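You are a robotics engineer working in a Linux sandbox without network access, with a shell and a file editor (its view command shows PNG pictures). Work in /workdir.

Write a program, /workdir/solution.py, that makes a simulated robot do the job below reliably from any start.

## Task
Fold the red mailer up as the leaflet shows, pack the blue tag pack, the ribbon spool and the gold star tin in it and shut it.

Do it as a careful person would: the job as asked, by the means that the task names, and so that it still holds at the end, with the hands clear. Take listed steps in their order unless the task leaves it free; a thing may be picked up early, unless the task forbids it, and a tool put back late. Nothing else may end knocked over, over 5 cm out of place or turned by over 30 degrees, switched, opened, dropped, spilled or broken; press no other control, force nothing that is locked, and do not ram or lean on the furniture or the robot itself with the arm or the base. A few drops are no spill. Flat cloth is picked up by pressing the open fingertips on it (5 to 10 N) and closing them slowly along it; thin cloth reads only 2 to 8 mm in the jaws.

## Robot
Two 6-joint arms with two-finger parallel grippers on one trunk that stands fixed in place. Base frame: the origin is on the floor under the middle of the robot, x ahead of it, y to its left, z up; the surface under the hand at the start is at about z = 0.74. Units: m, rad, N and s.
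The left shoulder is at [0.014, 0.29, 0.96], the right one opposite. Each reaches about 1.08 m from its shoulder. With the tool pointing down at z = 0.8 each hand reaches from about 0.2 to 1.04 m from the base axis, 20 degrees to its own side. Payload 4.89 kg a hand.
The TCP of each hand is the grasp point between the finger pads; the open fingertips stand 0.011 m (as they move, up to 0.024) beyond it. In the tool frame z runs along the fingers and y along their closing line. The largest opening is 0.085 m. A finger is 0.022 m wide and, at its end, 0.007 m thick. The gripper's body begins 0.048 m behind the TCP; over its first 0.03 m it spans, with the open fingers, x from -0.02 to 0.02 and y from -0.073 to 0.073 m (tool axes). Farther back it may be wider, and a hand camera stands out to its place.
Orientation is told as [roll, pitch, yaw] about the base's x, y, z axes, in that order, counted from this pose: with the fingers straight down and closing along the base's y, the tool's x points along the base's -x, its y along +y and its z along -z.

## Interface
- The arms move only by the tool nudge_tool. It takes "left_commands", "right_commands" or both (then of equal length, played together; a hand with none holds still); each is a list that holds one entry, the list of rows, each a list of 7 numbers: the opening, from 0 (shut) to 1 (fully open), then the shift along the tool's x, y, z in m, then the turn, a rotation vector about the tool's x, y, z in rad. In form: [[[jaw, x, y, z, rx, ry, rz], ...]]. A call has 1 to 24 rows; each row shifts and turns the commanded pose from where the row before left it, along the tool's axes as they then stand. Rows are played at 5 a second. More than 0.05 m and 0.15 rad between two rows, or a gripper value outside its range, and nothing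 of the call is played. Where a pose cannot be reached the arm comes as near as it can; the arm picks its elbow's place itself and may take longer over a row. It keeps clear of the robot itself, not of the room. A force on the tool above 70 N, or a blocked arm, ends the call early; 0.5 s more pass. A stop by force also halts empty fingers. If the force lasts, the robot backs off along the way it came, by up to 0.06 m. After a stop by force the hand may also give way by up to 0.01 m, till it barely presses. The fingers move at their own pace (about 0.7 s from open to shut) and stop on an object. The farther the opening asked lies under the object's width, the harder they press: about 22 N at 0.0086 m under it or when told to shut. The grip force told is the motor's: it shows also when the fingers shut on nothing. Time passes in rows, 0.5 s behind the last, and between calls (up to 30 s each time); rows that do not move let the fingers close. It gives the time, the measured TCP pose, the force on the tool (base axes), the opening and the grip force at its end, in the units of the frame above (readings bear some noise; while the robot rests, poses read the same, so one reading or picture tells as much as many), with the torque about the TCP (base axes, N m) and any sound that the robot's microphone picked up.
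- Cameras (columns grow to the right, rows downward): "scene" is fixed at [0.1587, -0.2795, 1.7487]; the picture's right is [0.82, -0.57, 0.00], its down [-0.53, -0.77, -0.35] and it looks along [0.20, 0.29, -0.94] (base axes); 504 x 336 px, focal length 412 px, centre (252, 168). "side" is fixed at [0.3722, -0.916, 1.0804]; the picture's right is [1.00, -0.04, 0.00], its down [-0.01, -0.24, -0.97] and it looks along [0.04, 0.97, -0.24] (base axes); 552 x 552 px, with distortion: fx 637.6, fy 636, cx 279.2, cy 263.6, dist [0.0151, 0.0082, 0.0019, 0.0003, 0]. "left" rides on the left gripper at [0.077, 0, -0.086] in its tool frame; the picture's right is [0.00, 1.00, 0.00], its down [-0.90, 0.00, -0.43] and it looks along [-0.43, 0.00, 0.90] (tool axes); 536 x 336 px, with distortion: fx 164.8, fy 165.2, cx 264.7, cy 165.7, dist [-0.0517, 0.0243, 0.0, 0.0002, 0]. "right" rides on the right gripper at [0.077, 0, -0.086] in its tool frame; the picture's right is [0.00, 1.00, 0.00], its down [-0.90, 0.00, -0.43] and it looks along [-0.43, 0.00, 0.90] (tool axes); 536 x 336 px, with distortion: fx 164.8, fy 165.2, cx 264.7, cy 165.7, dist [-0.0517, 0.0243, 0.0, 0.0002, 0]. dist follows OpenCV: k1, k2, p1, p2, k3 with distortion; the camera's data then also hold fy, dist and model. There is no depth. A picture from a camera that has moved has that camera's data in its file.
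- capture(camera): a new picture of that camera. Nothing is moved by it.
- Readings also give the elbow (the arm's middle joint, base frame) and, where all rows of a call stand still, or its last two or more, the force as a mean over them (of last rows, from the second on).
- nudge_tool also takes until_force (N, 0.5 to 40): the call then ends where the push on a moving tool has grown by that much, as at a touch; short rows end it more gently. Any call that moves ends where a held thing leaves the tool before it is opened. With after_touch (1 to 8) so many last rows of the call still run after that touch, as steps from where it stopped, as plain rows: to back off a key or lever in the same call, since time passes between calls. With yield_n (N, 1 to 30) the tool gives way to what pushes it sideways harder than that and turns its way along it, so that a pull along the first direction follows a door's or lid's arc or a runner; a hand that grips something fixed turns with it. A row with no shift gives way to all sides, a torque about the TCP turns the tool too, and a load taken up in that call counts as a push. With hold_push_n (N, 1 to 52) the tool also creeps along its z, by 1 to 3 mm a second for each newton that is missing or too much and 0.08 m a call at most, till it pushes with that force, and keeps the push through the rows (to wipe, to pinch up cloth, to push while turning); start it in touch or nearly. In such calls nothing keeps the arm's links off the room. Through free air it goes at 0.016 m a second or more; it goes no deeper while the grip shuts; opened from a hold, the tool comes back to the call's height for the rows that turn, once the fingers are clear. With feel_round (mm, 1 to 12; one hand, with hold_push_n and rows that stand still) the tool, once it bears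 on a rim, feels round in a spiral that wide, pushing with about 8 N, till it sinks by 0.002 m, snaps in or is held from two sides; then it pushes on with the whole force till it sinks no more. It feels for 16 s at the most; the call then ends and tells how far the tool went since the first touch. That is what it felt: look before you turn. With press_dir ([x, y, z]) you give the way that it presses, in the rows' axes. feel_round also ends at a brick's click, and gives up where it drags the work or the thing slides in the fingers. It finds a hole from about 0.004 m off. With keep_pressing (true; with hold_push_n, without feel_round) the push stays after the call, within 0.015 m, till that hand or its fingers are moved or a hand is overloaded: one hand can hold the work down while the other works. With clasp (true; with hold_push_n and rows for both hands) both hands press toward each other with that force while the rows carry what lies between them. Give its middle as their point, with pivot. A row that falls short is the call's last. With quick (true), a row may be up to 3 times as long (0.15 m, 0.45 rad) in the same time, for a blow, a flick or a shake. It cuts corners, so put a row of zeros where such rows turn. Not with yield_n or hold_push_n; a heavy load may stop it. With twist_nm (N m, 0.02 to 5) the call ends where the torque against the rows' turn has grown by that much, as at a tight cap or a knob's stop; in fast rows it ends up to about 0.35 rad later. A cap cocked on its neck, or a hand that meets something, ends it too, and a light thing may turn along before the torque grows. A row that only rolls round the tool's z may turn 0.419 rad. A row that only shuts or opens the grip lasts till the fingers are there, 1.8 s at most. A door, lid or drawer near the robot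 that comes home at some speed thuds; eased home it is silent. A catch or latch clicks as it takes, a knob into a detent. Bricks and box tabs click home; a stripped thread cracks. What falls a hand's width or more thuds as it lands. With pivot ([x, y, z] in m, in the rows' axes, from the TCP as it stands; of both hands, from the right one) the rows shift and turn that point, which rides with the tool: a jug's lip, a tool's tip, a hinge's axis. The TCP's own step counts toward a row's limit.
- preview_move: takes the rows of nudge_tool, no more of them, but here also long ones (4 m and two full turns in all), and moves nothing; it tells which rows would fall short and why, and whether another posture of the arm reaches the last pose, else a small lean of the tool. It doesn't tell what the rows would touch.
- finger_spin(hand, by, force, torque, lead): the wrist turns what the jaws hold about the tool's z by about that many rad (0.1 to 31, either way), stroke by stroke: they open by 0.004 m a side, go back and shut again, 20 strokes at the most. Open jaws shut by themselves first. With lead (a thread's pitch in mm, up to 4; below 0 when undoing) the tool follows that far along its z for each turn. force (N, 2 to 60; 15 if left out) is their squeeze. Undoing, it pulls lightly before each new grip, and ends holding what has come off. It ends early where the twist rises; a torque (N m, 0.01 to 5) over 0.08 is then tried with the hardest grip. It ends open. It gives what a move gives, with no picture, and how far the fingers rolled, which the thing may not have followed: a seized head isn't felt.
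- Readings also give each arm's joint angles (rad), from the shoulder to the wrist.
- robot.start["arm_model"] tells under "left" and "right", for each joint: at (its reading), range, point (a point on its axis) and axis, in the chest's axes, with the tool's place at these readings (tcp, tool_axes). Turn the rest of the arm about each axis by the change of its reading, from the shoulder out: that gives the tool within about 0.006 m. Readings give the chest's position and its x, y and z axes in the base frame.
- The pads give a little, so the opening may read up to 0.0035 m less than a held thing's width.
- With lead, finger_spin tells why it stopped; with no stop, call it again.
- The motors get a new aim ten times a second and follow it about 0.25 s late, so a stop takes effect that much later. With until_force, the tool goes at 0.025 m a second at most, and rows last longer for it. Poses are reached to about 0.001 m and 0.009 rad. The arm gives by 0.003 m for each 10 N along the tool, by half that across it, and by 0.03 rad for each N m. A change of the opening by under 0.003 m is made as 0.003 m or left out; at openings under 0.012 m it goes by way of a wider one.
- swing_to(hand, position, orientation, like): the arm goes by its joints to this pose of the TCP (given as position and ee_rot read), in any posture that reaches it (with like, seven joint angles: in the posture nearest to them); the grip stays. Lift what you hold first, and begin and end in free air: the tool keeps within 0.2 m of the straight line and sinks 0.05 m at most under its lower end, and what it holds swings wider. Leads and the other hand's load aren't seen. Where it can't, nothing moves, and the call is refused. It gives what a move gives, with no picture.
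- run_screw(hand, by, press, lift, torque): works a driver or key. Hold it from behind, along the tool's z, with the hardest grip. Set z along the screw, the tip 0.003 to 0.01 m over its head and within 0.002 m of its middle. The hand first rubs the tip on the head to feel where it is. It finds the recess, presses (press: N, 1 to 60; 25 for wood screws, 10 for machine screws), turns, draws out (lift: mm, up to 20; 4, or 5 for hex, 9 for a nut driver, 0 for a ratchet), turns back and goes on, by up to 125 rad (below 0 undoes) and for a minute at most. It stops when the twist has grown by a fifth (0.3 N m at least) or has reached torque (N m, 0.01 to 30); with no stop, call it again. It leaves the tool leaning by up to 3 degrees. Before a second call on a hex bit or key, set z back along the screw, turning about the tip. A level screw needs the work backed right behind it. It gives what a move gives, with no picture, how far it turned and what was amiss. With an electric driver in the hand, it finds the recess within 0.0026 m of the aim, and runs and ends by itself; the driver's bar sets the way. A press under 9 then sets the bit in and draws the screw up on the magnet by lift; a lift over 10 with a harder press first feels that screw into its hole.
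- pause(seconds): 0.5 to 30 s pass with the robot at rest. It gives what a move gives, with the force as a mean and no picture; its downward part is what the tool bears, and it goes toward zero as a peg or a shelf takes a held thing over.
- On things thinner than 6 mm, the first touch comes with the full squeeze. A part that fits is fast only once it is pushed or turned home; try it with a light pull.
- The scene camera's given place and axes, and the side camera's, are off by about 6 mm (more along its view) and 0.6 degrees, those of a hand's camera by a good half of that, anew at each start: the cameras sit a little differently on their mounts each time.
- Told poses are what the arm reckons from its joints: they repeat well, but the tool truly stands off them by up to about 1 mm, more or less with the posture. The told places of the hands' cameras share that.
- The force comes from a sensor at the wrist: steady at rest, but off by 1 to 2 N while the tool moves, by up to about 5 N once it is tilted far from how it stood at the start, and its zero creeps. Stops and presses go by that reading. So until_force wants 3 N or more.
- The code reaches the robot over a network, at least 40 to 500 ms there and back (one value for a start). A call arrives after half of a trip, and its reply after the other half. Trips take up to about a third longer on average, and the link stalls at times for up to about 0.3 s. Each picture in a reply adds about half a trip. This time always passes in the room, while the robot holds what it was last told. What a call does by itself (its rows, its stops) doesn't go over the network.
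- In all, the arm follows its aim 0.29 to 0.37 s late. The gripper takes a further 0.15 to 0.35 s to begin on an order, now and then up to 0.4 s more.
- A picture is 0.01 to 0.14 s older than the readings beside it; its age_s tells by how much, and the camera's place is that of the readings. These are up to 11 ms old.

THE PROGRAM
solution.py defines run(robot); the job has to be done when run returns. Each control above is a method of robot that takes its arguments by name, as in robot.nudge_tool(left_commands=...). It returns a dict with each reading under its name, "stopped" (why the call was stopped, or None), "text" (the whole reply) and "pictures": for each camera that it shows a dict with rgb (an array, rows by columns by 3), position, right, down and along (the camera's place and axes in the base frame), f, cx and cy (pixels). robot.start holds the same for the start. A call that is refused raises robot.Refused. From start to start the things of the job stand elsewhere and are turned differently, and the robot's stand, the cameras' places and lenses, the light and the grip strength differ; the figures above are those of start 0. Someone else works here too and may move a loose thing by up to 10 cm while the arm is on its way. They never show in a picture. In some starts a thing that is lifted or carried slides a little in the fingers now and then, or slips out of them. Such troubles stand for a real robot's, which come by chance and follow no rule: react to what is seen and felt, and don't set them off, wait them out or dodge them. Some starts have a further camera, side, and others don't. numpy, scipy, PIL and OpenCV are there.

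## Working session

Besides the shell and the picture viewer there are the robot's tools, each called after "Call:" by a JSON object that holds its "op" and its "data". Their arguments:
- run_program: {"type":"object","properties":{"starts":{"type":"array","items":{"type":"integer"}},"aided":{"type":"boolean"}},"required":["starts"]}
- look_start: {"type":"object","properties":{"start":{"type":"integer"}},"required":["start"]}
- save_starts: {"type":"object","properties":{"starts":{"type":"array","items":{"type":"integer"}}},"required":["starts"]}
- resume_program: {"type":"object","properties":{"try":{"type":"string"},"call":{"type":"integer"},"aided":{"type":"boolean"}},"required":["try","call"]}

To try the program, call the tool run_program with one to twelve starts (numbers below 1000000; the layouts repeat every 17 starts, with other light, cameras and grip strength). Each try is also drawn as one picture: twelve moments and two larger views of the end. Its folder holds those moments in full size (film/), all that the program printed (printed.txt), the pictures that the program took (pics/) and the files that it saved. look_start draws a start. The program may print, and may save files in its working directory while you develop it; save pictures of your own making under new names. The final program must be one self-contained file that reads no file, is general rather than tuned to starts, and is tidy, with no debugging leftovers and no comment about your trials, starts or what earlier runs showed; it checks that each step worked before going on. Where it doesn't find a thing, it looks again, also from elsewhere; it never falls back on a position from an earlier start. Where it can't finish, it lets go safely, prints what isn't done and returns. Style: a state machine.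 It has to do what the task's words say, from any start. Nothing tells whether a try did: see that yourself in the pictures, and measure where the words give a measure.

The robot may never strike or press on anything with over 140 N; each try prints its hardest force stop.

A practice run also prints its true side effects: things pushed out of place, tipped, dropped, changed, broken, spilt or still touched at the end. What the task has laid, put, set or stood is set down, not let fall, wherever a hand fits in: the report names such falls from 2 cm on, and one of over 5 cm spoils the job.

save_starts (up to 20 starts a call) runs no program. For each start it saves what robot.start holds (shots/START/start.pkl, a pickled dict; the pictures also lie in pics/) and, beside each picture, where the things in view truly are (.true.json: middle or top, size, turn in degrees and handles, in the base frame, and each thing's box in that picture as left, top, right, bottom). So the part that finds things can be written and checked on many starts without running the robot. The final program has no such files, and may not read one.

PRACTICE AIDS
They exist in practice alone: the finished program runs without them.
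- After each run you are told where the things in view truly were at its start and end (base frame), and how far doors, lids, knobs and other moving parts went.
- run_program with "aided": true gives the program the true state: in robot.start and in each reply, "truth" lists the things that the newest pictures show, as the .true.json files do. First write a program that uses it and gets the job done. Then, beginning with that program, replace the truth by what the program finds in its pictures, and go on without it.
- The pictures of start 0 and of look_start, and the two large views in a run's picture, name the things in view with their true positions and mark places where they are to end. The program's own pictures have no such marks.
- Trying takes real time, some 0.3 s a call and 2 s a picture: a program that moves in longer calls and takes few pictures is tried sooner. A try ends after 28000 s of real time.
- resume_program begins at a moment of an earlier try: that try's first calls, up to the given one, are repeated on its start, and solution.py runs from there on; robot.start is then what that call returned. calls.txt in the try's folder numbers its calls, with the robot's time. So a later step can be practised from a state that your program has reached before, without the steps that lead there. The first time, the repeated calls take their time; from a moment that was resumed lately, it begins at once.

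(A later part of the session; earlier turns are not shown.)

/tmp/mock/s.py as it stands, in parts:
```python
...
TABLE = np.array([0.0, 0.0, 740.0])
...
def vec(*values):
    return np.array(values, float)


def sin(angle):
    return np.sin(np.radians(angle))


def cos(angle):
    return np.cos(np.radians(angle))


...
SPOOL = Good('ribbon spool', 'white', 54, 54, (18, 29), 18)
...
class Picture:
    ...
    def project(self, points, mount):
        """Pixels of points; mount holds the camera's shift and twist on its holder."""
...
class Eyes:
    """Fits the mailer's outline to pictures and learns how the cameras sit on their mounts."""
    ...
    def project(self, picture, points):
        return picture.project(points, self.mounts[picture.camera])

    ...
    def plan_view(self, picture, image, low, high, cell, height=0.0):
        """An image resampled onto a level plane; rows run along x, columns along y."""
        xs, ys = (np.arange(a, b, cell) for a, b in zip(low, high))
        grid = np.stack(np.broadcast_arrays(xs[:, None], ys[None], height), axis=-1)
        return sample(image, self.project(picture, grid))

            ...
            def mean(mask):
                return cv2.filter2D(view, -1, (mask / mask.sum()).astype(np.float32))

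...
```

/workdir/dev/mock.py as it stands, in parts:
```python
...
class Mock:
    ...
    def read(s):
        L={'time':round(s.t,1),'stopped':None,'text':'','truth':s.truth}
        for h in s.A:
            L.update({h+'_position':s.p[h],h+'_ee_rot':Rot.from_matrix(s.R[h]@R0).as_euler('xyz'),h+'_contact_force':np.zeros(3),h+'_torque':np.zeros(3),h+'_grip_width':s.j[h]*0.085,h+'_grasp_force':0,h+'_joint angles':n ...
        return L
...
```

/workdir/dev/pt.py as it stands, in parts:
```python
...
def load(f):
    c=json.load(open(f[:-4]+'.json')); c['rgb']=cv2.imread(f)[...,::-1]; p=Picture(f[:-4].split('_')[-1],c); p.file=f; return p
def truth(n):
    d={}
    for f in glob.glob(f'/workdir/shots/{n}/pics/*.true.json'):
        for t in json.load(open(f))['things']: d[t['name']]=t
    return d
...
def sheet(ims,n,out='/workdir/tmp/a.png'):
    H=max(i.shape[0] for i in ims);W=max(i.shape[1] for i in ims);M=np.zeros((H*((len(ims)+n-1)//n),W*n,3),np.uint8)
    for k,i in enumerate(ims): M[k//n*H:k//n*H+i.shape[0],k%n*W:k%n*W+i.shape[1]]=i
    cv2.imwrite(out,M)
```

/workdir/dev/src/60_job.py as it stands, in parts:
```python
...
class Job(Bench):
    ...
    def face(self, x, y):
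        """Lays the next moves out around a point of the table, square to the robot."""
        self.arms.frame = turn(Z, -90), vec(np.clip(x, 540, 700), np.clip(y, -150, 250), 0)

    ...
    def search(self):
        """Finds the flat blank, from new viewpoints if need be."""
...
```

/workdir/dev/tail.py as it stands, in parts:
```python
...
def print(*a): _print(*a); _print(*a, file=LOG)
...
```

```bash
cd /workdir && cat dev/mock.py dev/mock2.py dev/kin.py; cat tmp/t.py; cat dev/smoke.py
```

```text
import sys,os,json,glob,io,contextlib; sys.path.insert(0,'/workdir/dev')
from kin import *
R0=np.diag([-1.,1.,-1.])
TABLES=[(200,-530,0),(250,-478,0),(205,-430,0),(250,-520,0),(195,-430,0),(300,-530,0),(300,-528,0),(275,-480,0),(340,-480,0),(300,-480,0),(240,-530,0),(260,-540,0),(210,-480,0),(340,-425,0),(310,-378,0),(280,-370,0),(180,-155,-45)]
ROOM=float(os.environ.get('ROOM',30))
def roomgap(c,table):
    A=rod(np.array([0,0,1.]),np.radians(table[2])); out={}
    for k in('eh','fa','w1','w2','w3','cam','lk'):
        P=(np.linspace(c[k][0],c[k][1],7)*1000-(table[0],table[1],0))@A; r=c[k][2]*1000+5
        for n,d in(('wall',1215-P[:,1].max()),('back',815-P[:,0].max()),('cabinet',np.hypot(np.maximum(280-P[:,0],0),np.maximum(P[:,1]+15,0)).min())):
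            out[n]=min(out.get(n,(999,)),(d-r,k))
    return out
class Mock:
    class Refused(Exception): pass
    mock=True
    def __init__(s,n):
        st=pickle.load(open(f'/workdir/shots/{n}/start.pkl','rb')); s.A={h:Arm(st,h) for h in('left','right')}
        s.q={h:a.q0.copy() for h,a in s.A.items()}; s.p={h:np.array(st[h+'_position']) for h in s.A}
        s.R={h:Rot.from_euler('xyz',st[h+'_ee_rot']).as_matrix()@R0 for h in s.A}; s.j={h:1 for h in s.A}
        d={}
        for f in glob.glob(f'/workdir/shots/{n}/pics/*.true.json'):
            for t in json.load(open(f))['things']: d[t['name']]=t
        s.truth=list(d.values()); s.d=d; st['truth']=s.truth; s.start=st; s.n=0; s.t=0; s.log=[]; s.tag=''; s.table=TABLES[n]
    def read(s):
        L={'time':round(s.t,1),'stopped':None,'text':'','truth':s.truth}
        for h in s.A:
            L.update({h+'_position':s.p[h],h+'_ee_rot':Rot.from_matrix(s.R[h]@R0).as_euler('xyz'),h+'_contact_force':np.zeros(3),h+'_torque':np.zeros(3),h+'_grip_width':s.j[h]*0.085,h+'_grasp_force':0,h+'_joint angles':np.insert(s.q[h],2,0)})
        return L
    def nudge_tool(s,left_commands=None,right_commands=None,**kw):
        s.n+=1; C={h:c[0] for h,c in(('left',left_commands),('right',right_commands)) if c}; w={}
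        for k in range(len(next(iter(C.values())))):
            s.t+=0.2
            for h,rows in C.items():
                r=np.array(rows[k]); assert np.linalg.norm(r[1:4])<=0.0501 and np.linalg.norm(r[4:])<=(0.42 if np.abs(r[4:6]).max()<1e-3 else 0.1501),(s.n,r)
                s.p[h]=s.p[h]+s.R[h]@r[1:4]; s.R[h]=s.R[h]@Rot.from_rotvec(r[4:]).as_matrix(); s.j[h]=r[0]
                s.q[h],e=s.A[h].ik(s.p[h],s.R[h],s.q[h])
                if e>0.002: w['reach '+h]=min(w.get('reach '+h,(0,)),(-e*1000,'q='+str(np.round(s.q[h],1))))
                if abs(np.sin(s.q[h][4]))<0.25: w['sing '+h]=(abs(np.sin(s.q[h][4]))*100,'')
            c={h:s.A[h].caps(s.q[h],s.j[h]) for h in s.A}
            g=gap(c['left'],c['right'])
            if g[0]<15: w['arms']=min(w.get('arms',(99,)),g)
            for h in C:
                g=min(selfgap(c[h]),((2.74-s.q[h][2])*500,'elbow'))
                if g[0]<30: w['self '+h]=min(w.get('self '+h,(99,)),g)
                for k_,g in roomgap(c[h],s.table).items():
                    if g[0]<ROOM: w[k_]=min(w.get(k_,(999,)),g)
                g=min(((min(c[h][k][0][2],c[h][k][1][2])-c[h][k][2]-0.74)*1000,k) for k in('fa','w1','w2','w3','cam'))
                if g[0]<30: w['low '+h]=min(w.get('low '+h,(99,)),g)
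        if w: s.log.append(f"#{s.n}{s.tag} "+'; '.join(f'{k} {v[0]:.0f} {v[1]}' for k,v in w.items()))
        s.t+=0.7; return s.read()
    def capture(s,camera): s.n+=1; return {'stopped':None,'text':'','truth':s.truth,'pictures':{}}
    def pause(s,seconds): s.n+=1; s.t+=seconds; return s.read()
if __name__=='__main__':
    os.makedirs('/tmp/mock',exist_ok=True); os.chdir('/tmp/mock'); G={}; exec(open('/workdir/solution.py').read(),G)
    for n in (map(int,sys.argv[1:]) if len(sys.argv)>1 else range(17)):
        m=Mock(n)
        with contextlib.redirect_stdout(io.StringIO()): G['run'](m)
        print(n,f'calls {m.n} t {m.t:.0f}',' | '.join(m.log[:6]),f'(+{len(m.log)-6})' if len(m.log)>6 else '')
# offline reach / arm-arm check of the state machine with perception replaced by truth
import sys; sys.path.insert(0,'/workdir/dev')
from mock import *
import mock as M_
exec(open('/workdir/dev/pt.py').read().split('np.set_print')[0].replace('[0-2]*','*'))
exec('np.set_print'+open('/workdir/dev/pt.py').read().split('np.set_print')[1])
def expect(c,t): pass
class Mk(Mock):
    def nudge_tool(s,**kw):
        fr=sys._getframe(1); tag=[]
        while fr:
            if isinstance(fr.f_locals.get('self'),Bench) and fr.f_code.co_name not in('run','step'): tag.append(f'{fr.f_code.co_name}:{fr.f_lineno}')
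            fr=fr.f_back
        s.tag=' '+'<'.join(tag[:1]+tag[1:][-1:]); return super().nudge_tool(**kw)
    def preview_move(s,**kw):
        h=list(kw)[0].split('_')[0]; p,R,q=s.p[h],s.R[h],s.q[h]; o='left' if h=='right' else 'right'; co=s.A[o].caps(s.q[o],s.j[o])
        for r in kw[h+'_commands'][0]:
            r=np.array(r); p=p+R@r[1:4]; R=R@Rot.from_rotvec(r[4:]).as_matrix(); q,e=s.A[h].ik(p,R,q); c=s.A[h].caps(q,r[0])
            if e>.002 or q[2]>2.74 or selfgap(c)[0]<10 or gap(c,co)[0]<0: return {'text':'would fall short'}
        return {'text':''}
class MJ(Job):
    def spot_goods(s,p): s.goods={g.name:s.eyes.find_good(p,g)[0] for g in GOODS.values()}; return GOODS
    def pictures(s,cameras=('scene','left','right')): return [None]*len(cameras)
    def look(s,folds=None,cameras=0): s.adopt(dict(s.shape,**{k:v[1] for k,v in (folds or {}).items()}))
def one(n,shift=None,place=None):
    m=Mk(n); j=MJ(m); e=j.eyes; d=m.d
    P=[load(f'/workdir/shots/{n}/pics/000_{c}.png') for c in('scene','left','right')]
    c=d['red mailer']; sh=flat_blank(c['centre'][0]*1e3,c['centre'][1]*1e3,c['yaw'])
    foot=lambda g:vec(*(vec(*d[g.name]['centre'][:2])*1e3+(shift if shift is not None and j.shape['front wall'] else 0)),8)
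    room=e.find_room(P,sh,[vec(*d[g]['centre'])*1e3 for g in GOODS]) if place is None else place
    e.find_blank=lambda *a:sh; e.agreement=lambda *a:1; e.refine=lambda *a,**k:(sh,{'x':0}); e.find_room=lambda *a:room
    e.find_good=lambda p,g,*a:(foot(g),1); e.fit_good=lambda p,g,*a:(foot(g),d[g.name]['yaw']+90,1)
    out=io.StringIO()
    with contextlib.redirect_stdout(out): j.run()
    print(n,room,f'calls {m.n} t {m.t:.0f}',[l for l in out.getvalue().split('\n') if 'setback' in l or 'Not done' in l][:2] or '')
    for l in m.log[:N]: print('    ',l)
    if len(m.log)>N: print('     +',len(m.log)-N)
N=int(os.environ.get('N',6))
if __name__=='__main__':
    from multiprocessing import Pool
    def f(n):
        o=io.StringIO()
        with contextlib.redirect_stdout(o): one(n)
        return o.getvalue()
    with Pool(2) as p: print(''.join(p.map(f,list(map(int,sys.argv[1:])) or range(17),1)),end='')
import numpy as np, pickle
from scipy.spatial.transform import Rotation as Rot
def rod(a,t):
    K=np.array([[0,-a[2],a[1]],[a[2],0,-a[0]],[-a[1],a[0],0]]); return np.eye(3)+np.sin(t)*K+(1-np.cos(t))*K@K
class Arm:
    def __init__(s,start,h):
        m=start['arm_model'][h]; k=[0,1,3,4,5,6]; s.c=np.array(start['chest position'])
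        s.q0=np.array(m['at'])[k]; s.lim=np.array(m['range'])[k]; s.P=np.array(m['point'])[k]+s.c
        s.A=np.array(m['axis'])[k]; s.A/=np.linalg.norm(s.A,axis=1)[:,None]; s.t=np.array(m['tcp'])+s.c; s.R=np.array(m['tool_axes']).T
    def fk(s,q):
        R=np.eye(3);o=np.zeros(3);P=[];A=[]
        for i in range(6):
            p=R@s.P[i]+o;a=R@s.A[i];P.append(p);A.append(a)
            r=rod(a,q[i]-s.q0[i]);R=r@R;o=r@(o-p)+p
        return R@s.t+o,R@s.R,np.array(P),np.array(A)
    def ik(s,p,R,q,n=30):
        q=q.copy()
        for _ in range(n):
            t,Rc,P,A=s.fk(q); e=np.r_[p-t,0.3*Rot.from_matrix(R@Rc.T).as_rotvec()]
            if np.abs(e).max()<2e-4: break
            J=np.r_[np.cross(A,t-P).T,0.3*A.T]
            d=J.T@np.linalg.solve(J@J.T+2e-4*np.eye(6),e); d*=min(1,0.4/np.abs(d).max())
            q=np.clip(q+d,s.lim[:,0],s.lim[:,1])
        return q,np.abs(e).max()
    def caps(s,q,j=0):
        t,R,P,A=s.fk(q); z=R[:,2];x=R[:,0];y=R[:,1]
        S,E,W1,W2=P[1],P[2],P[3],P[4]; C=t-0.242*z; a=S-P[0]; a[2]=0; a/=np.linalg.norm(a)
        u=E+0.131*a-S;u/=np.linalg.norm(u); f=W1-E;f/=np.linalg.norm(f); w=C-W2;w/=np.linalg.norm(w); Z=np.array([0,0,1.])
        hw=0.045+0.011*j
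        return {'sh':(P[0]-.25*Z,P[0]+.02*Z,.06),'uh':(S-.1*a,S+.02*a,.06),'ua':(S,S+.4*u,.05),'eh':(E+.02*a,E+.14*a,.055),'fa':(E+.01*f,E+.39*f,.038),
         'w1':(W1-.02*a,W1+.12*a,.04),'w2':(W2-.01*w,W2+.11*w,.04),'w3':(C-.02*z,C+.13*z,.04),'lk':(t-.062*z-hw*y,t-.062*z+hw*y,.02),
         'fa1':(t-.062*z-hw*y,t+.015*z-.045*j*y,.012),'fa2':(t-.062*z+hw*y,t+.015*z+.045*j*y,.012),'cam':(t-.1*z-.04*x,t-.1*z+.082*x,.02)}
def segd(a,b,c,d):
    """all pairs distances between segments a-b (n) and c-d (m)"""
    u=(b-a)[:,None];v=(d-c)[None];w=a[:,None]-c[None]
    A=(u*u).sum(-1);B=(u*v).sum(-1);C=(v*v).sum(-1);Dd=(u*w).sum(-1);E=(v*w).sum(-1)
    s=np.clip((B*E-C*Dd)/np.maximum(A*C-B*B,1e-12),0,1);t=np.clip((B*s+E)/C,0,1);s=np.clip((B*t-Dd)/A,0,1)
    return np.linalg.norm(w+s[...,None]*u-t[...,None]*v,axis=-1)
def gap(c1,c2,k1=None,k2=None):
    k1=k1 or list(c1);k2=k2 or list(c2); f=lambda c,k,i:np.array([c[n][i] for n in k])
    d=segd(f(c1,k1,0),f(c1,k1,1),f(c2,k2,0),f(c2,k2,1))-f(c1,k1,2)[:,None]-f(c2,k2,2)[None]
    i,j=np.unravel_index(d.argmin(),d.shape); return d[i,j]*1000,k1[i]+'-'+k2[j]
def selfgap(c): return min(gap(c,c,['w1','w2','w3','lk','cam'],['sh','uh','ua']),gap(c,c,['fa'],['sh','uh']),gap(c,c,['lk','cam'],['fa','w1']))
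exec(open('/workdir/dev/pt.py').read())
def find_table(self,pictures):
    low, high, cell, reach = vec(-500, -1000), vec(1500, 1000), 10.0, 125
    def ev(p):
        r,g,b=np.moveaxis(p.tone,2,0); warmth=(r-b)/(r+b+0.2)
        return np.where(p.red,1,np.clip((0.11-warmth)/0.04,-1,~p.dark))
    view=sum(self.plan_view(p, ev(p), low, high, cell) for p in pictures)
    best, top = None, -np.inf
    dx,dy=cell*np.mgrid[-reach:reach+1,-reach:reach+1]
    for yaw in range(-60,61,2):
        back,left=dx*cos(yaw)+dy*sin(yaw),dy*cos(yaw)-dx*sin(yaw)
        depth=np.minimum(back,left)
        stencil=depth/15*np.exp(-(depth/25)**2)*((back<800)&(left<1200))
        _, value, _, (column, row) = cv2.minMaxLoc(cv2.filter2D(view, -1, stencil.astype(np.float32),borderType=cv2.BORDER_CONSTANT))
        if value>top: best,top=(low[0]+row*cell,low[1]+column*cell,yaw),value
    return best,top
ims=[];out={}
for n in range(17):
    ps=[load(f'shots/{n}/pics/000_{c}.png') for c in('scene','left','right')]; e=Eyes()
    t0=time.time(); (x,y,a),top=find_table(e,ps); t=truth(n); L=t.get('mailer leaflet')
    A=turn(Z,a); o=vec(x,y,0); out[n]=(x,y,a)
    rel=lambda k:((vec(*t[k]['centre'])*1e3-o)@A)[:2].round() if k in t else None
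    print(n,x,y,a,round(top),'%.1fs'%(time.time()-t0),'leaflet',rel('mailer leaflet'),'mailer',rel('red mailer'),round(t['red mailer']['yaw']-a),'board',rel('goods board'))
pickle.dump(out,open('dev/tables.pkl','wb'))
for r in sorted(glob.glob('runs/044*')+glob.glob('runs/040*')):
    fs=sorted(glob.glob(r+'/pics/*.png')); fs=[f for f in fs if 'side' not in f]
    print(r,find_table(Eyes(),[load(f) for f in fs[3:10]]),find_table(Eyes(),[load(f) for f in fs[:10]]))
# runs solution.py against the mock with frozen start pictures and checks switched off: catches plain Python errors
import sys,runpy; sys.path.insert(0,'/workdir/dev')
from mock import *
class Mk(Mock):
    def capture(s,camera): return {'stopped':None,'text':'','truth':s.truth,'pictures':{camera:s.start['pictures'][camera]}}
    def preview_move(s,**kw): return {'text':''}
os.makedirs('/tmp/mock',exist_ok=True); os.chdir('/tmp/mock')
src=open('/workdir/solution.py').read().replace("    if not condition:\n","    if False:\n").replace("raise Setback('the mailer does not look as it should')","self.adopt(guess)").replace("return self.adopt(shape)","return self.adopt(guess)")
open('s.py','w').write(src); runpy.run_path('s.py')['run'](Mk(8))
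```

```bash
cd /workdir && ls runs | tail -12; ls runs/044_start102 | head -40; python3 dev/sum.py 044
```

```text
038_start9
039_start2
039_start9
040_start2
040_start9
041_start9
042_start9
043_start9
044_start102
044_start103
044_start106
044_start108
calls.txt
film
film.png
log.txt
pics
printed.txt
solution.py
state_0.pkl
state_10.pkl
state_115.pkl
state_128.pkl
state_144.pkl
state_160.pkl
state_180.pkl
state_196.pkl
state_226.pkl
state_247.pkl
state_40.pkl
state_51.pkl
state_73.pkl
state_95.pkl
truth_10.pkl
truth_101.pkl
truth_102.pkl
truth_113.pkl
truth_114.pkl
truth_115.pkl
truth_12.pkl
truth_126.pkl
truth_127.pkl
truth_128.pkl
truth_13.pkl
truth_134.pkl
truth_135.pkl
truth_136.pkl
truth_14.pkl
truth_142.pkl
truth_143.pkl
truth_144.pkl
truth_158.pkl
044_start102 t=491 Fmax=(48, 'set_front_wall:1107') agree>=0.72 poserr<=1.1
    B=67 tk=17 | B=97 | F=146 B=87 | Rbe=88 Rfe=88 | Lbe=88 Lfe=87 | Lo=86 Li=26 | F=87 B=92 | Lt=95 Li=86 | Ro=85 Ri=27 | F=87 B=88 | Rt=95 Ri=86 | pack=(-46,4,11) | spool=(370,-152,16) | spool=(370,-152,16)
    ! find white score 0.08 err [0. 2.] ['scene', 'right']
    ! ('pack', 'ribbon spool')@226: setback: the ribbon spool is not in sight
    ! find white score 0.09 err [0. 1.] ['scene', 'right']
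    ! ('pack', 'ribbon spool')@247: setback: the ribbon spool is not in sight
    ! ('pack', 'ribbon spool')@247: Not done: "pack ribbon spool" and the steps after it.
044_start103 t=524 Fmax=(47, 'roll_side:1197') agree>=0.72 poserr<=3.0
    B=66 tk=21 | B=98 | F=147 B=87 | Rbe=88 Rfe=88 | Lbe=88 Lfe=87 | Lo=85 Li=28 | F=82 B=86 | F=82 B=86 | Lt=90 Li=90 | Ro=85 Ri=29 | F=88 B=88 | Rt=95 Ri=86 | pack=(-46,3,11) | spool=(389,-150,16) | spool=(389,-150,16)
    ! ('square_walls', -1)@128: setback: a wall sags
    ! find white score 0.05 err [16. -0.] ['scene', 'right']
    ! ('pack', 'ribbon spool')@252: setback: the ribbon spool is not in sight
    ! find white score 0.04 err [16. -0.] ['scene', 'right']
    ! ('pack', 'ribbon spool')@267: setback: the ribbon spool is not in sight
    ! ('pack', 'ribbon spool')@267: Not done: "pack ribbon spool" and the steps after it.
044_start106 t=262 Fmax=(37, 'raise_lid:1040') agree>=0.76 poserr<=2.0
    B=66 tk=18 | B=97 | F=0 B=89 | F=92 B=81 | Rbe=-37 Rfe=-36 | Rbe=-37 Rfe=-36
    ! ('set_front_wall',)@51: setback: the front wall leans out
    ! ('fold_ears', 1)@99: setback: stopped in row 6 (right hand): the arm was blocked; the commanded pose is now the measured one
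    ! ('fold_ears', 1)@99: the right hand could not get clear: stopped in row 4 (right hand): the arm was blocked; the commanded pose is now the measured one
    ! ('fold_ears', 1)@115: setback: stopped in row 6 (right hand): the arm was blocked; the commanded pose is now the measured one
    ! ('fold_ears', 1)@115: the right hand could not get clear: stopped in row 2 (right hand): the arm was blocked (forearm on something outside); the commanded pose is now the measured one
    ! ('fold_ears', 1)@115: the right hand could not get clear: stopped in row 3 (right hand): the arm was blocked (forearm on something outside); the commanded pose is now the measured one
    ! ('fold_ears', 1)@115: Not done: "fold ears right" and the steps after it.
044_start108 t=727 Fmax=(47, 'roll_side:1197') agree>=0.76 poserr<=3.0
    B=67 tk=19 | B=99 | F=0 B=85 | F=92 B=81 | Rbe=88 Rfe=89 | Lbe=88 Lfe=90 | Lo=85 Li=27 | F=89 B=87 | Lt=94 Li=86 | Ro=85 Ri=24 | F=89 B=87 | Rt=94 Ri=86 | pack=(-48,7,11) | spool=(19,30,11) | tin=(17,-24,11) | Lw=0 | Lw=0
    ! ('set_front_wall',)@51: setback: the front wall leans out
    ! ('fold_wing', -1)@298: setback: stopped in row 7 (left hand): the arm was blocked; the commanded pose is now the measured one
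    ! ('fold_wing', -1)@298: the left hand could not get clear: stopped in row 3 (left hand): the arm was blocked (forearm on something outside); the commanded pose is now the measured one
    ! ('fold_wing', -1)@311: setback: stopped in row 7 (left hand): the arm was blocked; the commanded pose is now the measured one
    ! ('fold_wing', -1)@311: the left hand could not get clear: stopped in row 3 (left hand): the arm was blocked (forearm on something outside); the commanded pose is now the measured one
    ! ('fold_wing', -1)@311: the left hand could not get clear: stopped in row 3 (left hand): the arm was blocked (forearm on something outside); the commanded pose is now the measured one
    ! ('fold_wing', -1)@311: Not done: "fold wing left" and the steps after it.
```

View /workdir/start0/pics/000_scene.png

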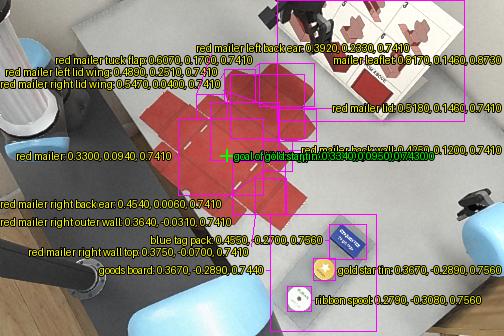

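```bash
cd /workdir && for s in 102 103 108; do echo "--- $s"; awk '/=== .*set_front_wall/{p=1} /=== .*raise_side., 1/{p=0} p' runs/044_start$s/log.txt | grep -E '===|>>.* (F|B)=' | sed -E 's/ t[0-9]+//; s/ [LR](be|fe|t|i)=-?[0-9]+//g' | cut -c1-130; done
```

```text
--- 102
=== ('set_front_wall',) after call 51
#55 pin:811 l(0.4,29.9,10.5) >> B=88
#62 crease:883 r(35.7,-86.9,59.7) F(4,-12,11) w27.5 >> F=51 x=540
#63 crease:886 r(35.0,-121.7,44.9) w26.5 >> F=23
#64 push_up:896 r(35.0,-43.5,66.4) F(-1,-4,2) w42.8 >> F=84
#65 set_front_wall:1107 r(34.5,-1.6,35.5) F(6,-19,31) w18.0 >> F=146
#67 set_front_wall:1108 l(-42.1,22.4,5.4) F(-6,7,29) r(34.7,-1.1,34.1) F(10,-22,39) w19.7 >> B=87
=== ('fold_ears', 1) after call 73
#74 unpin:825 l(-39.4,15.2,25.3) >> F=87
#85 fold_ears:1125 r(58.6,33.3,16.7) >> B=84
#89 fold_ears:1125 r(58.8,-32.9,16.3) F(-0,2,1) >> F=82
=== ('fold_ears', -1) after call 95
=== ('raise_side', -1) after call 115
=== ('square_walls', -1) after call 128
#130 square_walls:1167 l(-78.5,-71.8,54.1) F(-2,-7,-2) >> F=89 x=544
#132 square_walls:1169 l(-210.3,-19.8,129.1) F(-0,-1,-3) >> F=87
#138 square_walls:1167 l(-110.3,68.9,139.4) F(-0,-1,-3) >> B=92
=== ('roll_side', -1) after call 144
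#146 roll_side:1182 l(-117.8,-0.5,61.7) F(-2,-1,-2) w63.9 >> B=84 Lo=88
#153 roll_side:1197 l(-89.5,19.8,32.3) F(0,-9,44) w9.5 !heard: click, click >> B=87
--- 103
=== ('set_front_wall',) after call 51
#55 pin:811 l(-0.1,29.0,11.0) >> B=87
#62 crease:883 r(35.9,-87.2,59.6) F(3,-12,9) w27.2 >> F=51 x=599
#63 crease:886 r(35.1,-122.4,45.2) w25.9 >> F=22
#64 push_up:896 r(34.9,-43.8,66.3) F(0,-4,2) w43.2 >> F=83
#65 set_front_wall:1107 r(34.3,-1.8,40.2) F(7,-22,38) w18.7 >> F=142
#66 set_front_wall:1107 r(34.2,-0.6,33.7) F(5,-19,32) w19.3 >> F=148
#68 set_front_wall:1109 r(34.7,-19.2,53.7) w16.7 LEFT >> F=147
=== ('fold_ears', 1) after call 73
#74 unpin:825 l(-33.8,15.4,26.2) >> F=87
#85 fold_ears:1125 r(58.4,32.4,16.6) F(3,-1,-1) >> B=84
#89 fold_ears:1125 r(57.9,-33.2,17.4) F(3,-1,-2) >> F=81
=== ('fold_ears', -1) after call 95
#105 fold_ears:1125 l(-59.4,32.7,16.4) F(-3,-1,1) >> B=86
#109 fold_ears:1125 l(-59.4,-31.6,16.9) F(-2,1,0) >> F=82
=== ('raise_side', -1) after call 115
=== ('square_walls', -1) after call 128
=== ('square_walls', -1) after call 143
=== ('roll_side', -1) after call 156
#170 roll_side:1198 l(-90.7,19.8,14.3) F(2,-2,46) w17.3 !heard: click, click >> F=84 B=88
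#171 roll_side:1202 l(-90.3,19.4,24.3) w30.1 >> F=88
--- 108
=== ('set_front_wall',) after call 51
#55 pin:811 l(-0.6,29.9,10.6) >> B=85
=== ('set_front_wall',) after call 76
#81 pin:811 l(0.1,30.7,10.6) >> B=81 lid=0 x=608
#88 crease:883 r(35.2,-86.4,59.7) F(6,-15,12) w28.4 >> F=52 x=612
#89 crease:886 r(35.6,-121.0,44.5) w26.0 >> F=23
#90 push_up:896 r(33.9,-44.2,66.7) F(1,-4,1) w42.8 >> F=83
#91 set_front_wall:1107 r(33.8,2.7,26.9) F(4,-7,13) w17.6 >> F=156
#94 set_front_wall:1109 r(34.5,-14.2,49.7) w16.8 LEFT >> F=128
#95 set_front_wall:1109 r(150.1,-89.9,149.9) w16.8 >> F=92
=== ('fold_ears', 1) after call 99
#105 pin:812 l(-46.5,-7.9,4.8) F(0,-9,30) >> F=89
#110 fold_ears:1125 r(58.9,32.0,16.8) F(2,2,1) >> B=85
#114 fold_ears:1125 r(59.4,-32.4,17.0) F(3,4,1) >> F=86
=== ('fold_ears', -1) after call 120
#130 fold_ears:1125 l(-58.8,32.3,16.0) F(-0,-2,2) >> B=87
=== ('raise_side', -1) after call 140
=== ('square_walls', -1) after call 153
#155 square_walls:1167 l(-77.7,-72.4,55.0) F(0,-7,3) >> F=89 x=616
=== ('roll_side', -1) after call 161
```

```bash
cd /workdir && grep -n -B3 "find white" runs/044_start102/log.txt runs/044_start103/log.txt | cut -c1-170 | head -30; ls runs/044_start102/pics | tail -8; ls runs/044_start103/pics | tail -8; cat dev/m.py
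```

```text
runs/044_start102/log.txt-227-#240 preview right hand would fall short: row 9, 10, 11, 12 (row 9: the arm would meet the robot's body; short by 0.012 m and 0.262 rad; ano
runs/044_start102/log.txt-228-#241 preview every row is in reach
runs/044_start102/log.txt-229-#242 approach:1256 t466 r(429.6,-198.1,74.4) w85.3 
runs/044_start102/log.txt:230:   find white score 0.08 err [0. 2.] ['scene', 'right']
--
runs/044_start102/log.txt-246-#260 preview right hand would fall short: row 9, 10, 11, 12 (row 9: the arm would meet the robot's body; short by 0.012 m and 0.279 rad; ano
runs/044_start102/log.txt-247-#261 preview every row is in reach
runs/044_start102/log.txt-248-#262 approach:1256 t484 r(430.3,-198.7,74.7) w85.3 
runs/044_start102/log.txt:249:   find white score 0.09 err [0. 1.] ['scene', 'right']
--
runs/044_start103/log.txt-248-   fit white 0.71 err [ 0.5 -0.4  0. ] 
runs/044_start103/log.txt-249-#261 preview every row is in reach
runs/044_start103/log.txt-250-#262 approach:1256 t504 r(362.4,-222.0,75.2) w85.1 
runs/044_start103/log.txt:251:   find white score 0.05 err [16. -0.] ['scene', 'right']
--
runs/044_start103/log.txt-261-   fit white 0.71 err [ 0.5 -0.4  0. ] 
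runs/044_start103/log.txt-262-#275 preview every row is in reach
runs/044_start103/log.txt-263-#276 approach:1256 t517 r(363.0,-221.8,73.9) w85.1 
runs/044_start103/log.txt:264:   find white score 0.04 err [16. -0.] ['scene', 'right']
286_right.json
286_right.png
287_scene.json
287_scene.png
296_scene.json
296_scene.png
297_right.json
297_right.png
308_right.json
308_right.png
309_scene.json
309_scene.png
312_scene.json
312_scene.png
313_right.json
313_right.png
import sys,cv2,numpy as np,glob,os
# m.py out ncols scale files...
out,n,sc=sys.argv[1],int(sys.argv[2]),float(sys.argv[3])
ims=[]
for f in sys.argv[4:]:
    crop=None
    if ':' in f: f,c=f.split(':'); crop=list(map(int,c.split(',')))
    im=cv2.imread(f)
    if crop: im=im[crop[1]:crop[3],crop[0]:crop[2]]
    im=cv2.resize(im,None,fx=sc,fy=sc,interpolation=cv2.INTER_CUBIC if sc>1 else cv2.INTER_AREA)
    cv2.putText(im,os.path.basename(f)[:-4],(4,14),0,0.5,(0,255,0),1)
    ims.append(im)
H=max(i.shape[0] for i in ims);W=max(i.shape[1] for i in ims)
r=(len(ims)+n-1)//n
M=np.zeros((H*r,W*n,3),np.uint8)
for k,i in enumerate(ims): M[k//n*H:k//n*H+i.shape[0],k%n*W:k%n*W+i.shape[1]]=i
cv2.imwrite(out,M)
```

```bash
cd /workdir && ls runs/044_start102/pics/*.png | tail -6; ls runs/044_start103/pics/*.png | tail -4; a=$(ls runs/044_start102/pics/*_right.png | tail -2); b=$(ls runs/044_start103/pics/*_right.png | tail -2); python3 dev/m.py tmp/a.png 2 1.3 $a $b
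```

```text
runs/044_start102/pics/282_left.png
runs/044_start102/pics/283_right.png
runs/044_start102/pics/286_right.png
runs/044_start102/pics/287_scene.png
runs/044_start102/pics/296_scene.png
runs/044_start102/pics/297_right.png
runs/044_start103/pics/308_right.png
runs/044_start103/pics/309_scene.png
runs/044_start103/pics/312_scene.png
runs/044_start103/pics/313_right.png
```

View /workdir/tmp/a.png

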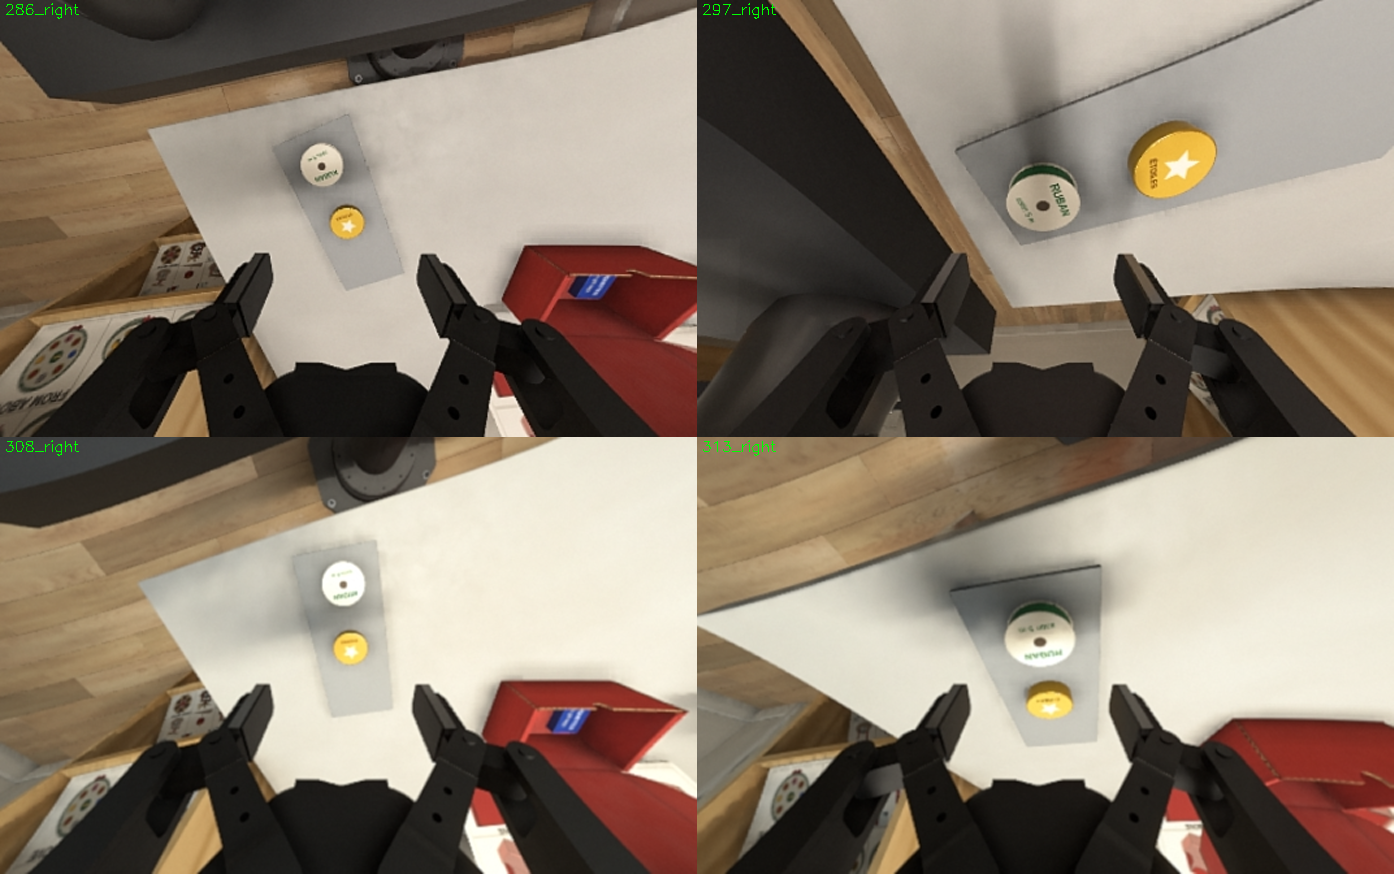

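```bash
cd /workdir && cat > dev/ds.py <<'E'
# dataset of (picture, truth) from aided runs and start shots
exec(open('/workdir/dev/pt.py').read())
import os,re
def dataset(pats):
    out=[]
    for pat in pats:
      for r in sorted(glob.glob(f'/workdir/runs/{pat}')):
        ts=sorted(glob.glob(r+'/truth_*.pkl'),key=lambda f:int(re.findall(r'\d+',f)[-1]))
        fs=sorted(glob.glob(r+'/pics/*.png'),key=lambda f:int(os.path.basename(f).split('_')[0]))[-len(ts):] if ts else []
        for f,t in zip(fs,ts):
            cam,tr=pickle.load(open(t,'rb'))
            if not f.endswith(cam+'.png'): print('mismatch',r); break
            out.append((f,tr,int(re.findall(r'\d+',t)[-1])))
    return out
def starts(): return [(f'/workdir/shots/{n}/pics/000_{c}.png',truth(n),0) for n in range(17) for c in('scene','left','right')]
E
cat > tmp/u.py <<'E'
exec(open('/workdir/dev/ds.py').read())
D=dataset(['04[0-4]*']); print(len(D))
e=Eyes(); ims=[]
S=starts()+D[::2]
for f,t,n in S:
    if 'ribbon spool' not in t: continue
    c=vec(*t['ribbon spool']['centre'])*1e3-TABLE
    p=load(f); px=e.project(p,c+8*Z)
    if not(20<px[0]<p.red.shape[1]-20 and 20<px[1]<p.red.shape[0]-20): continue
    v=np.stack([e.plan_view(p,p.tone[...,k],c[:2]-60,c[:2]+60,2.0,c[2]+8) for k in (2,1,0)],-1)
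    if (v[22:38,22:38].max(-1)>.4).mean()<.5 or v[22:38,22:38,2].mean()>1.6*v[22:38,22:38,1].mean(): continue
    ims.append(np.clip(v*170,0,255).astype(np.uint8))
print(len(ims)); sheet(ims[::max(1,len(ims)//110)][:120],20)
E
python3 tmp/u.py
```

```text
440
146
```

View /workdir/tmp/a.png

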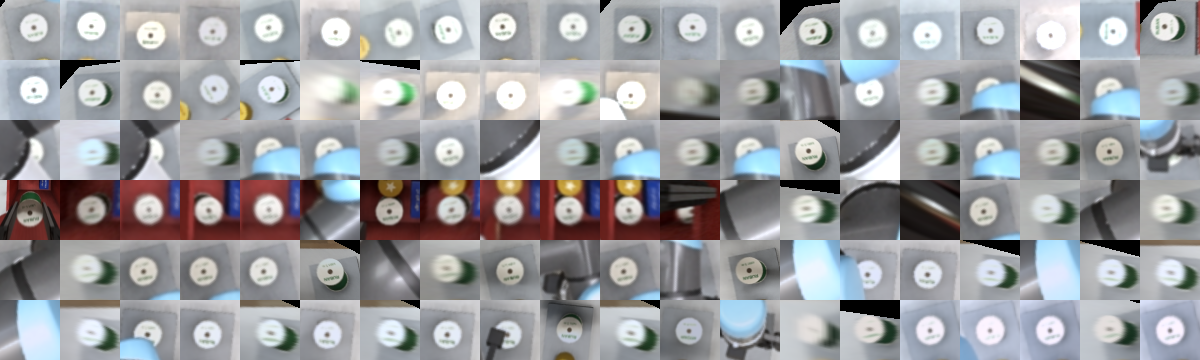

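```bash
cd /workdir && cat > tmp/u.py <<'E'
exec(open('/workdir/dev/ds.py').read())
sys.path.insert(0,'/workdir/dev'); from mock import TABLES
D=dataset(['04[0-4]*']); e=Eyes(); good=SPOOL
cell=2.5; low,high=vec(100,-800),vec(1100,800)
dx, dy = cell * np.mgrid[-16:17, -16:17]
radius, sector = np.hypot(dx, dy), np.degrees(np.arctan2(dy, dx)) % 360 // 45
def feats(p):
    view=e.plan_view(p,p.colour['white'],low,high,cell,22.)
    def ring(a,b): 
        ms=[(radius>=a)&(radius<b)&(sector==k) for k in range(8)]
        return np.array([cv2.filter2D(view,-1,(m/m.sum()).astype(np.float32)) for m in ms])
    m=radius<3; centre=cv2.filter2D(view,-1,(m/m.sum()).astype(np.float32))
    hub=ring(7,12); face=ring(12,24); inner=ring(20,25); outer=ring(29,34)
    seen=ndimage.minimum_filter(e.plan_view(p,np.ones(p.red.shape),low,high,cell,22.),22)
    hole=np.minimum(hub.min(0),face.min(0)+.05)-centre
    st=np.sort(inner-outer,0)
    return {'hole':hole*seen,'min1':np.minimum(hole,2*st[1])*seen,'med':np.minimum(hole,st[3:5].mean(0))*seen,
      'abs':np.minimum(hole,np.minimum(abs(st),.25).mean(0))*seen,'abs2':np.minimum(hole,2*np.median(abs(st),0))*seen,
      'mix':(np.minimum(hole,2*np.median(abs(st),0))-face.std(0))*seen}
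res={}
S=starts()+D[::2]
for f,t,n in S:
    if 'ribbon spool' not in t: continue
    c=vec(*t['ribbon spool']['centre'])*1e3-TABLE; p=load(f)
    px=e.project(p,c+8*Z); vis=25<px[0]<p.red.shape[1]-25 and 25<px[1]<p.red.shape[0]-25
    d=np.linalg.norm(p.eye-c); near=p.camera!='scene' and d<340 and (p.eye-c)[2]>.75*d
    k=int(re.search(r'(\d+)/pics',f)[1])%17; tx,ty,ta=TABLES[k]
    gx,gy=np.meshgrid(np.arange(low[0],high[0],cell),np.arange(low[1],high[1],cell),indexing='ij')
    b,l=(gx-tx)*cos(ta)+(gy-ty)*sin(ta),(gy-ty)*cos(ta)-(gx-tx)*sin(ta); on=(b>-20)&(b<800)&(l>-10)&(l<1200)
    dist=np.hypot(gx-c[0],gy-c[1])
    for name,s in feats(p).items():
        res.setdefault(name,[]).append((s[dist<18].max(),s[(dist>35)&on].max(),vis and near,vis and n==0 and p.camera=='scene',f[9:]))
for name,r in res.items():
    T=np.array([x[:4] for x in r],float)
    print(name,'near',np.sort(T[T[:,2]>0,0])[:6],'scene0',np.sort(T[T[:,3]>0,0])[:6],'false',np.sort(T[:,1])[::-1][[0,1,2,5,10,30]])
print(sorted(res['mix'],key=lambda x:-x[1])[:5]); print(int(T[:,2].sum()))
E
time OMP_NUM_THREADS=1 python3 tmp/u.py
```

```text
hole near [0.04 0.27 0.31 0.35 0.43 0.44] scene0 [0.14 0.16 0.19 0.2  0.21 0.22] false [0.45 0.43 0.42 0.41 0.41 0.34]
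min1 near [-0.05  0.26  0.26  0.31  0.31  0.32] scene0 [0.14 0.16 0.19 0.2  0.21 0.22] false [0.13 0.12 0.11 0.1  0.08 0.06]
med near [-0.    0.17  0.2   0.23  0.25  0.26] scene0 [0.13 0.14 0.16 0.18 0.19 0.19] false [0.25 0.24 0.19 0.17 0.14 0.11]
abs near [0.04 0.18 0.2  0.2  0.22 0.22] scene0 [0.14 0.15 0.16 0.18 0.18 0.19] false [0.21 0.21 0.21 0.19 0.18 0.16]
abs2 near [0.04 0.27 0.31 0.35 0.43 0.44] scene0 [0.14 0.16 0.19 0.2  0.21 0.22] false [0.39 0.38 0.36 0.34 0.31 0.24]
mix near [-0.08  0.15  0.29  0.32  0.39  0.4 ] scene0 [0.12 0.14 0.17 0.17 0.19 0.2 ] false [0.38 0.33 0.33 0.27 0.24 0.15]
[(np.float32(-0.31281328), np.float32(0.38198793), np.False_, np.False_, 'runs/041_start9/pics/100_left.png'), (np.float32(0.39915133), np.float32(0.33467972), False, True, 'shots/7/pics/000_scene.png'), (np.float32(-0.0), np.float32(0.33408645), np.False_, np.False_, 'runs/044_start106/pics/073_left.png'), (np.float32(-0.0), np.float32(0.2889082), np.False_, np.False_, 'runs/040_start9/pics/071_left.png'), (np.float32(-0.0643487), np.float32(0.28755605), np.False_, np.False_, 'runs/040_start9/pics/113_left.png')]
11
real	2m2.717s
user	1m56.828s
sys	0m5.243s
```

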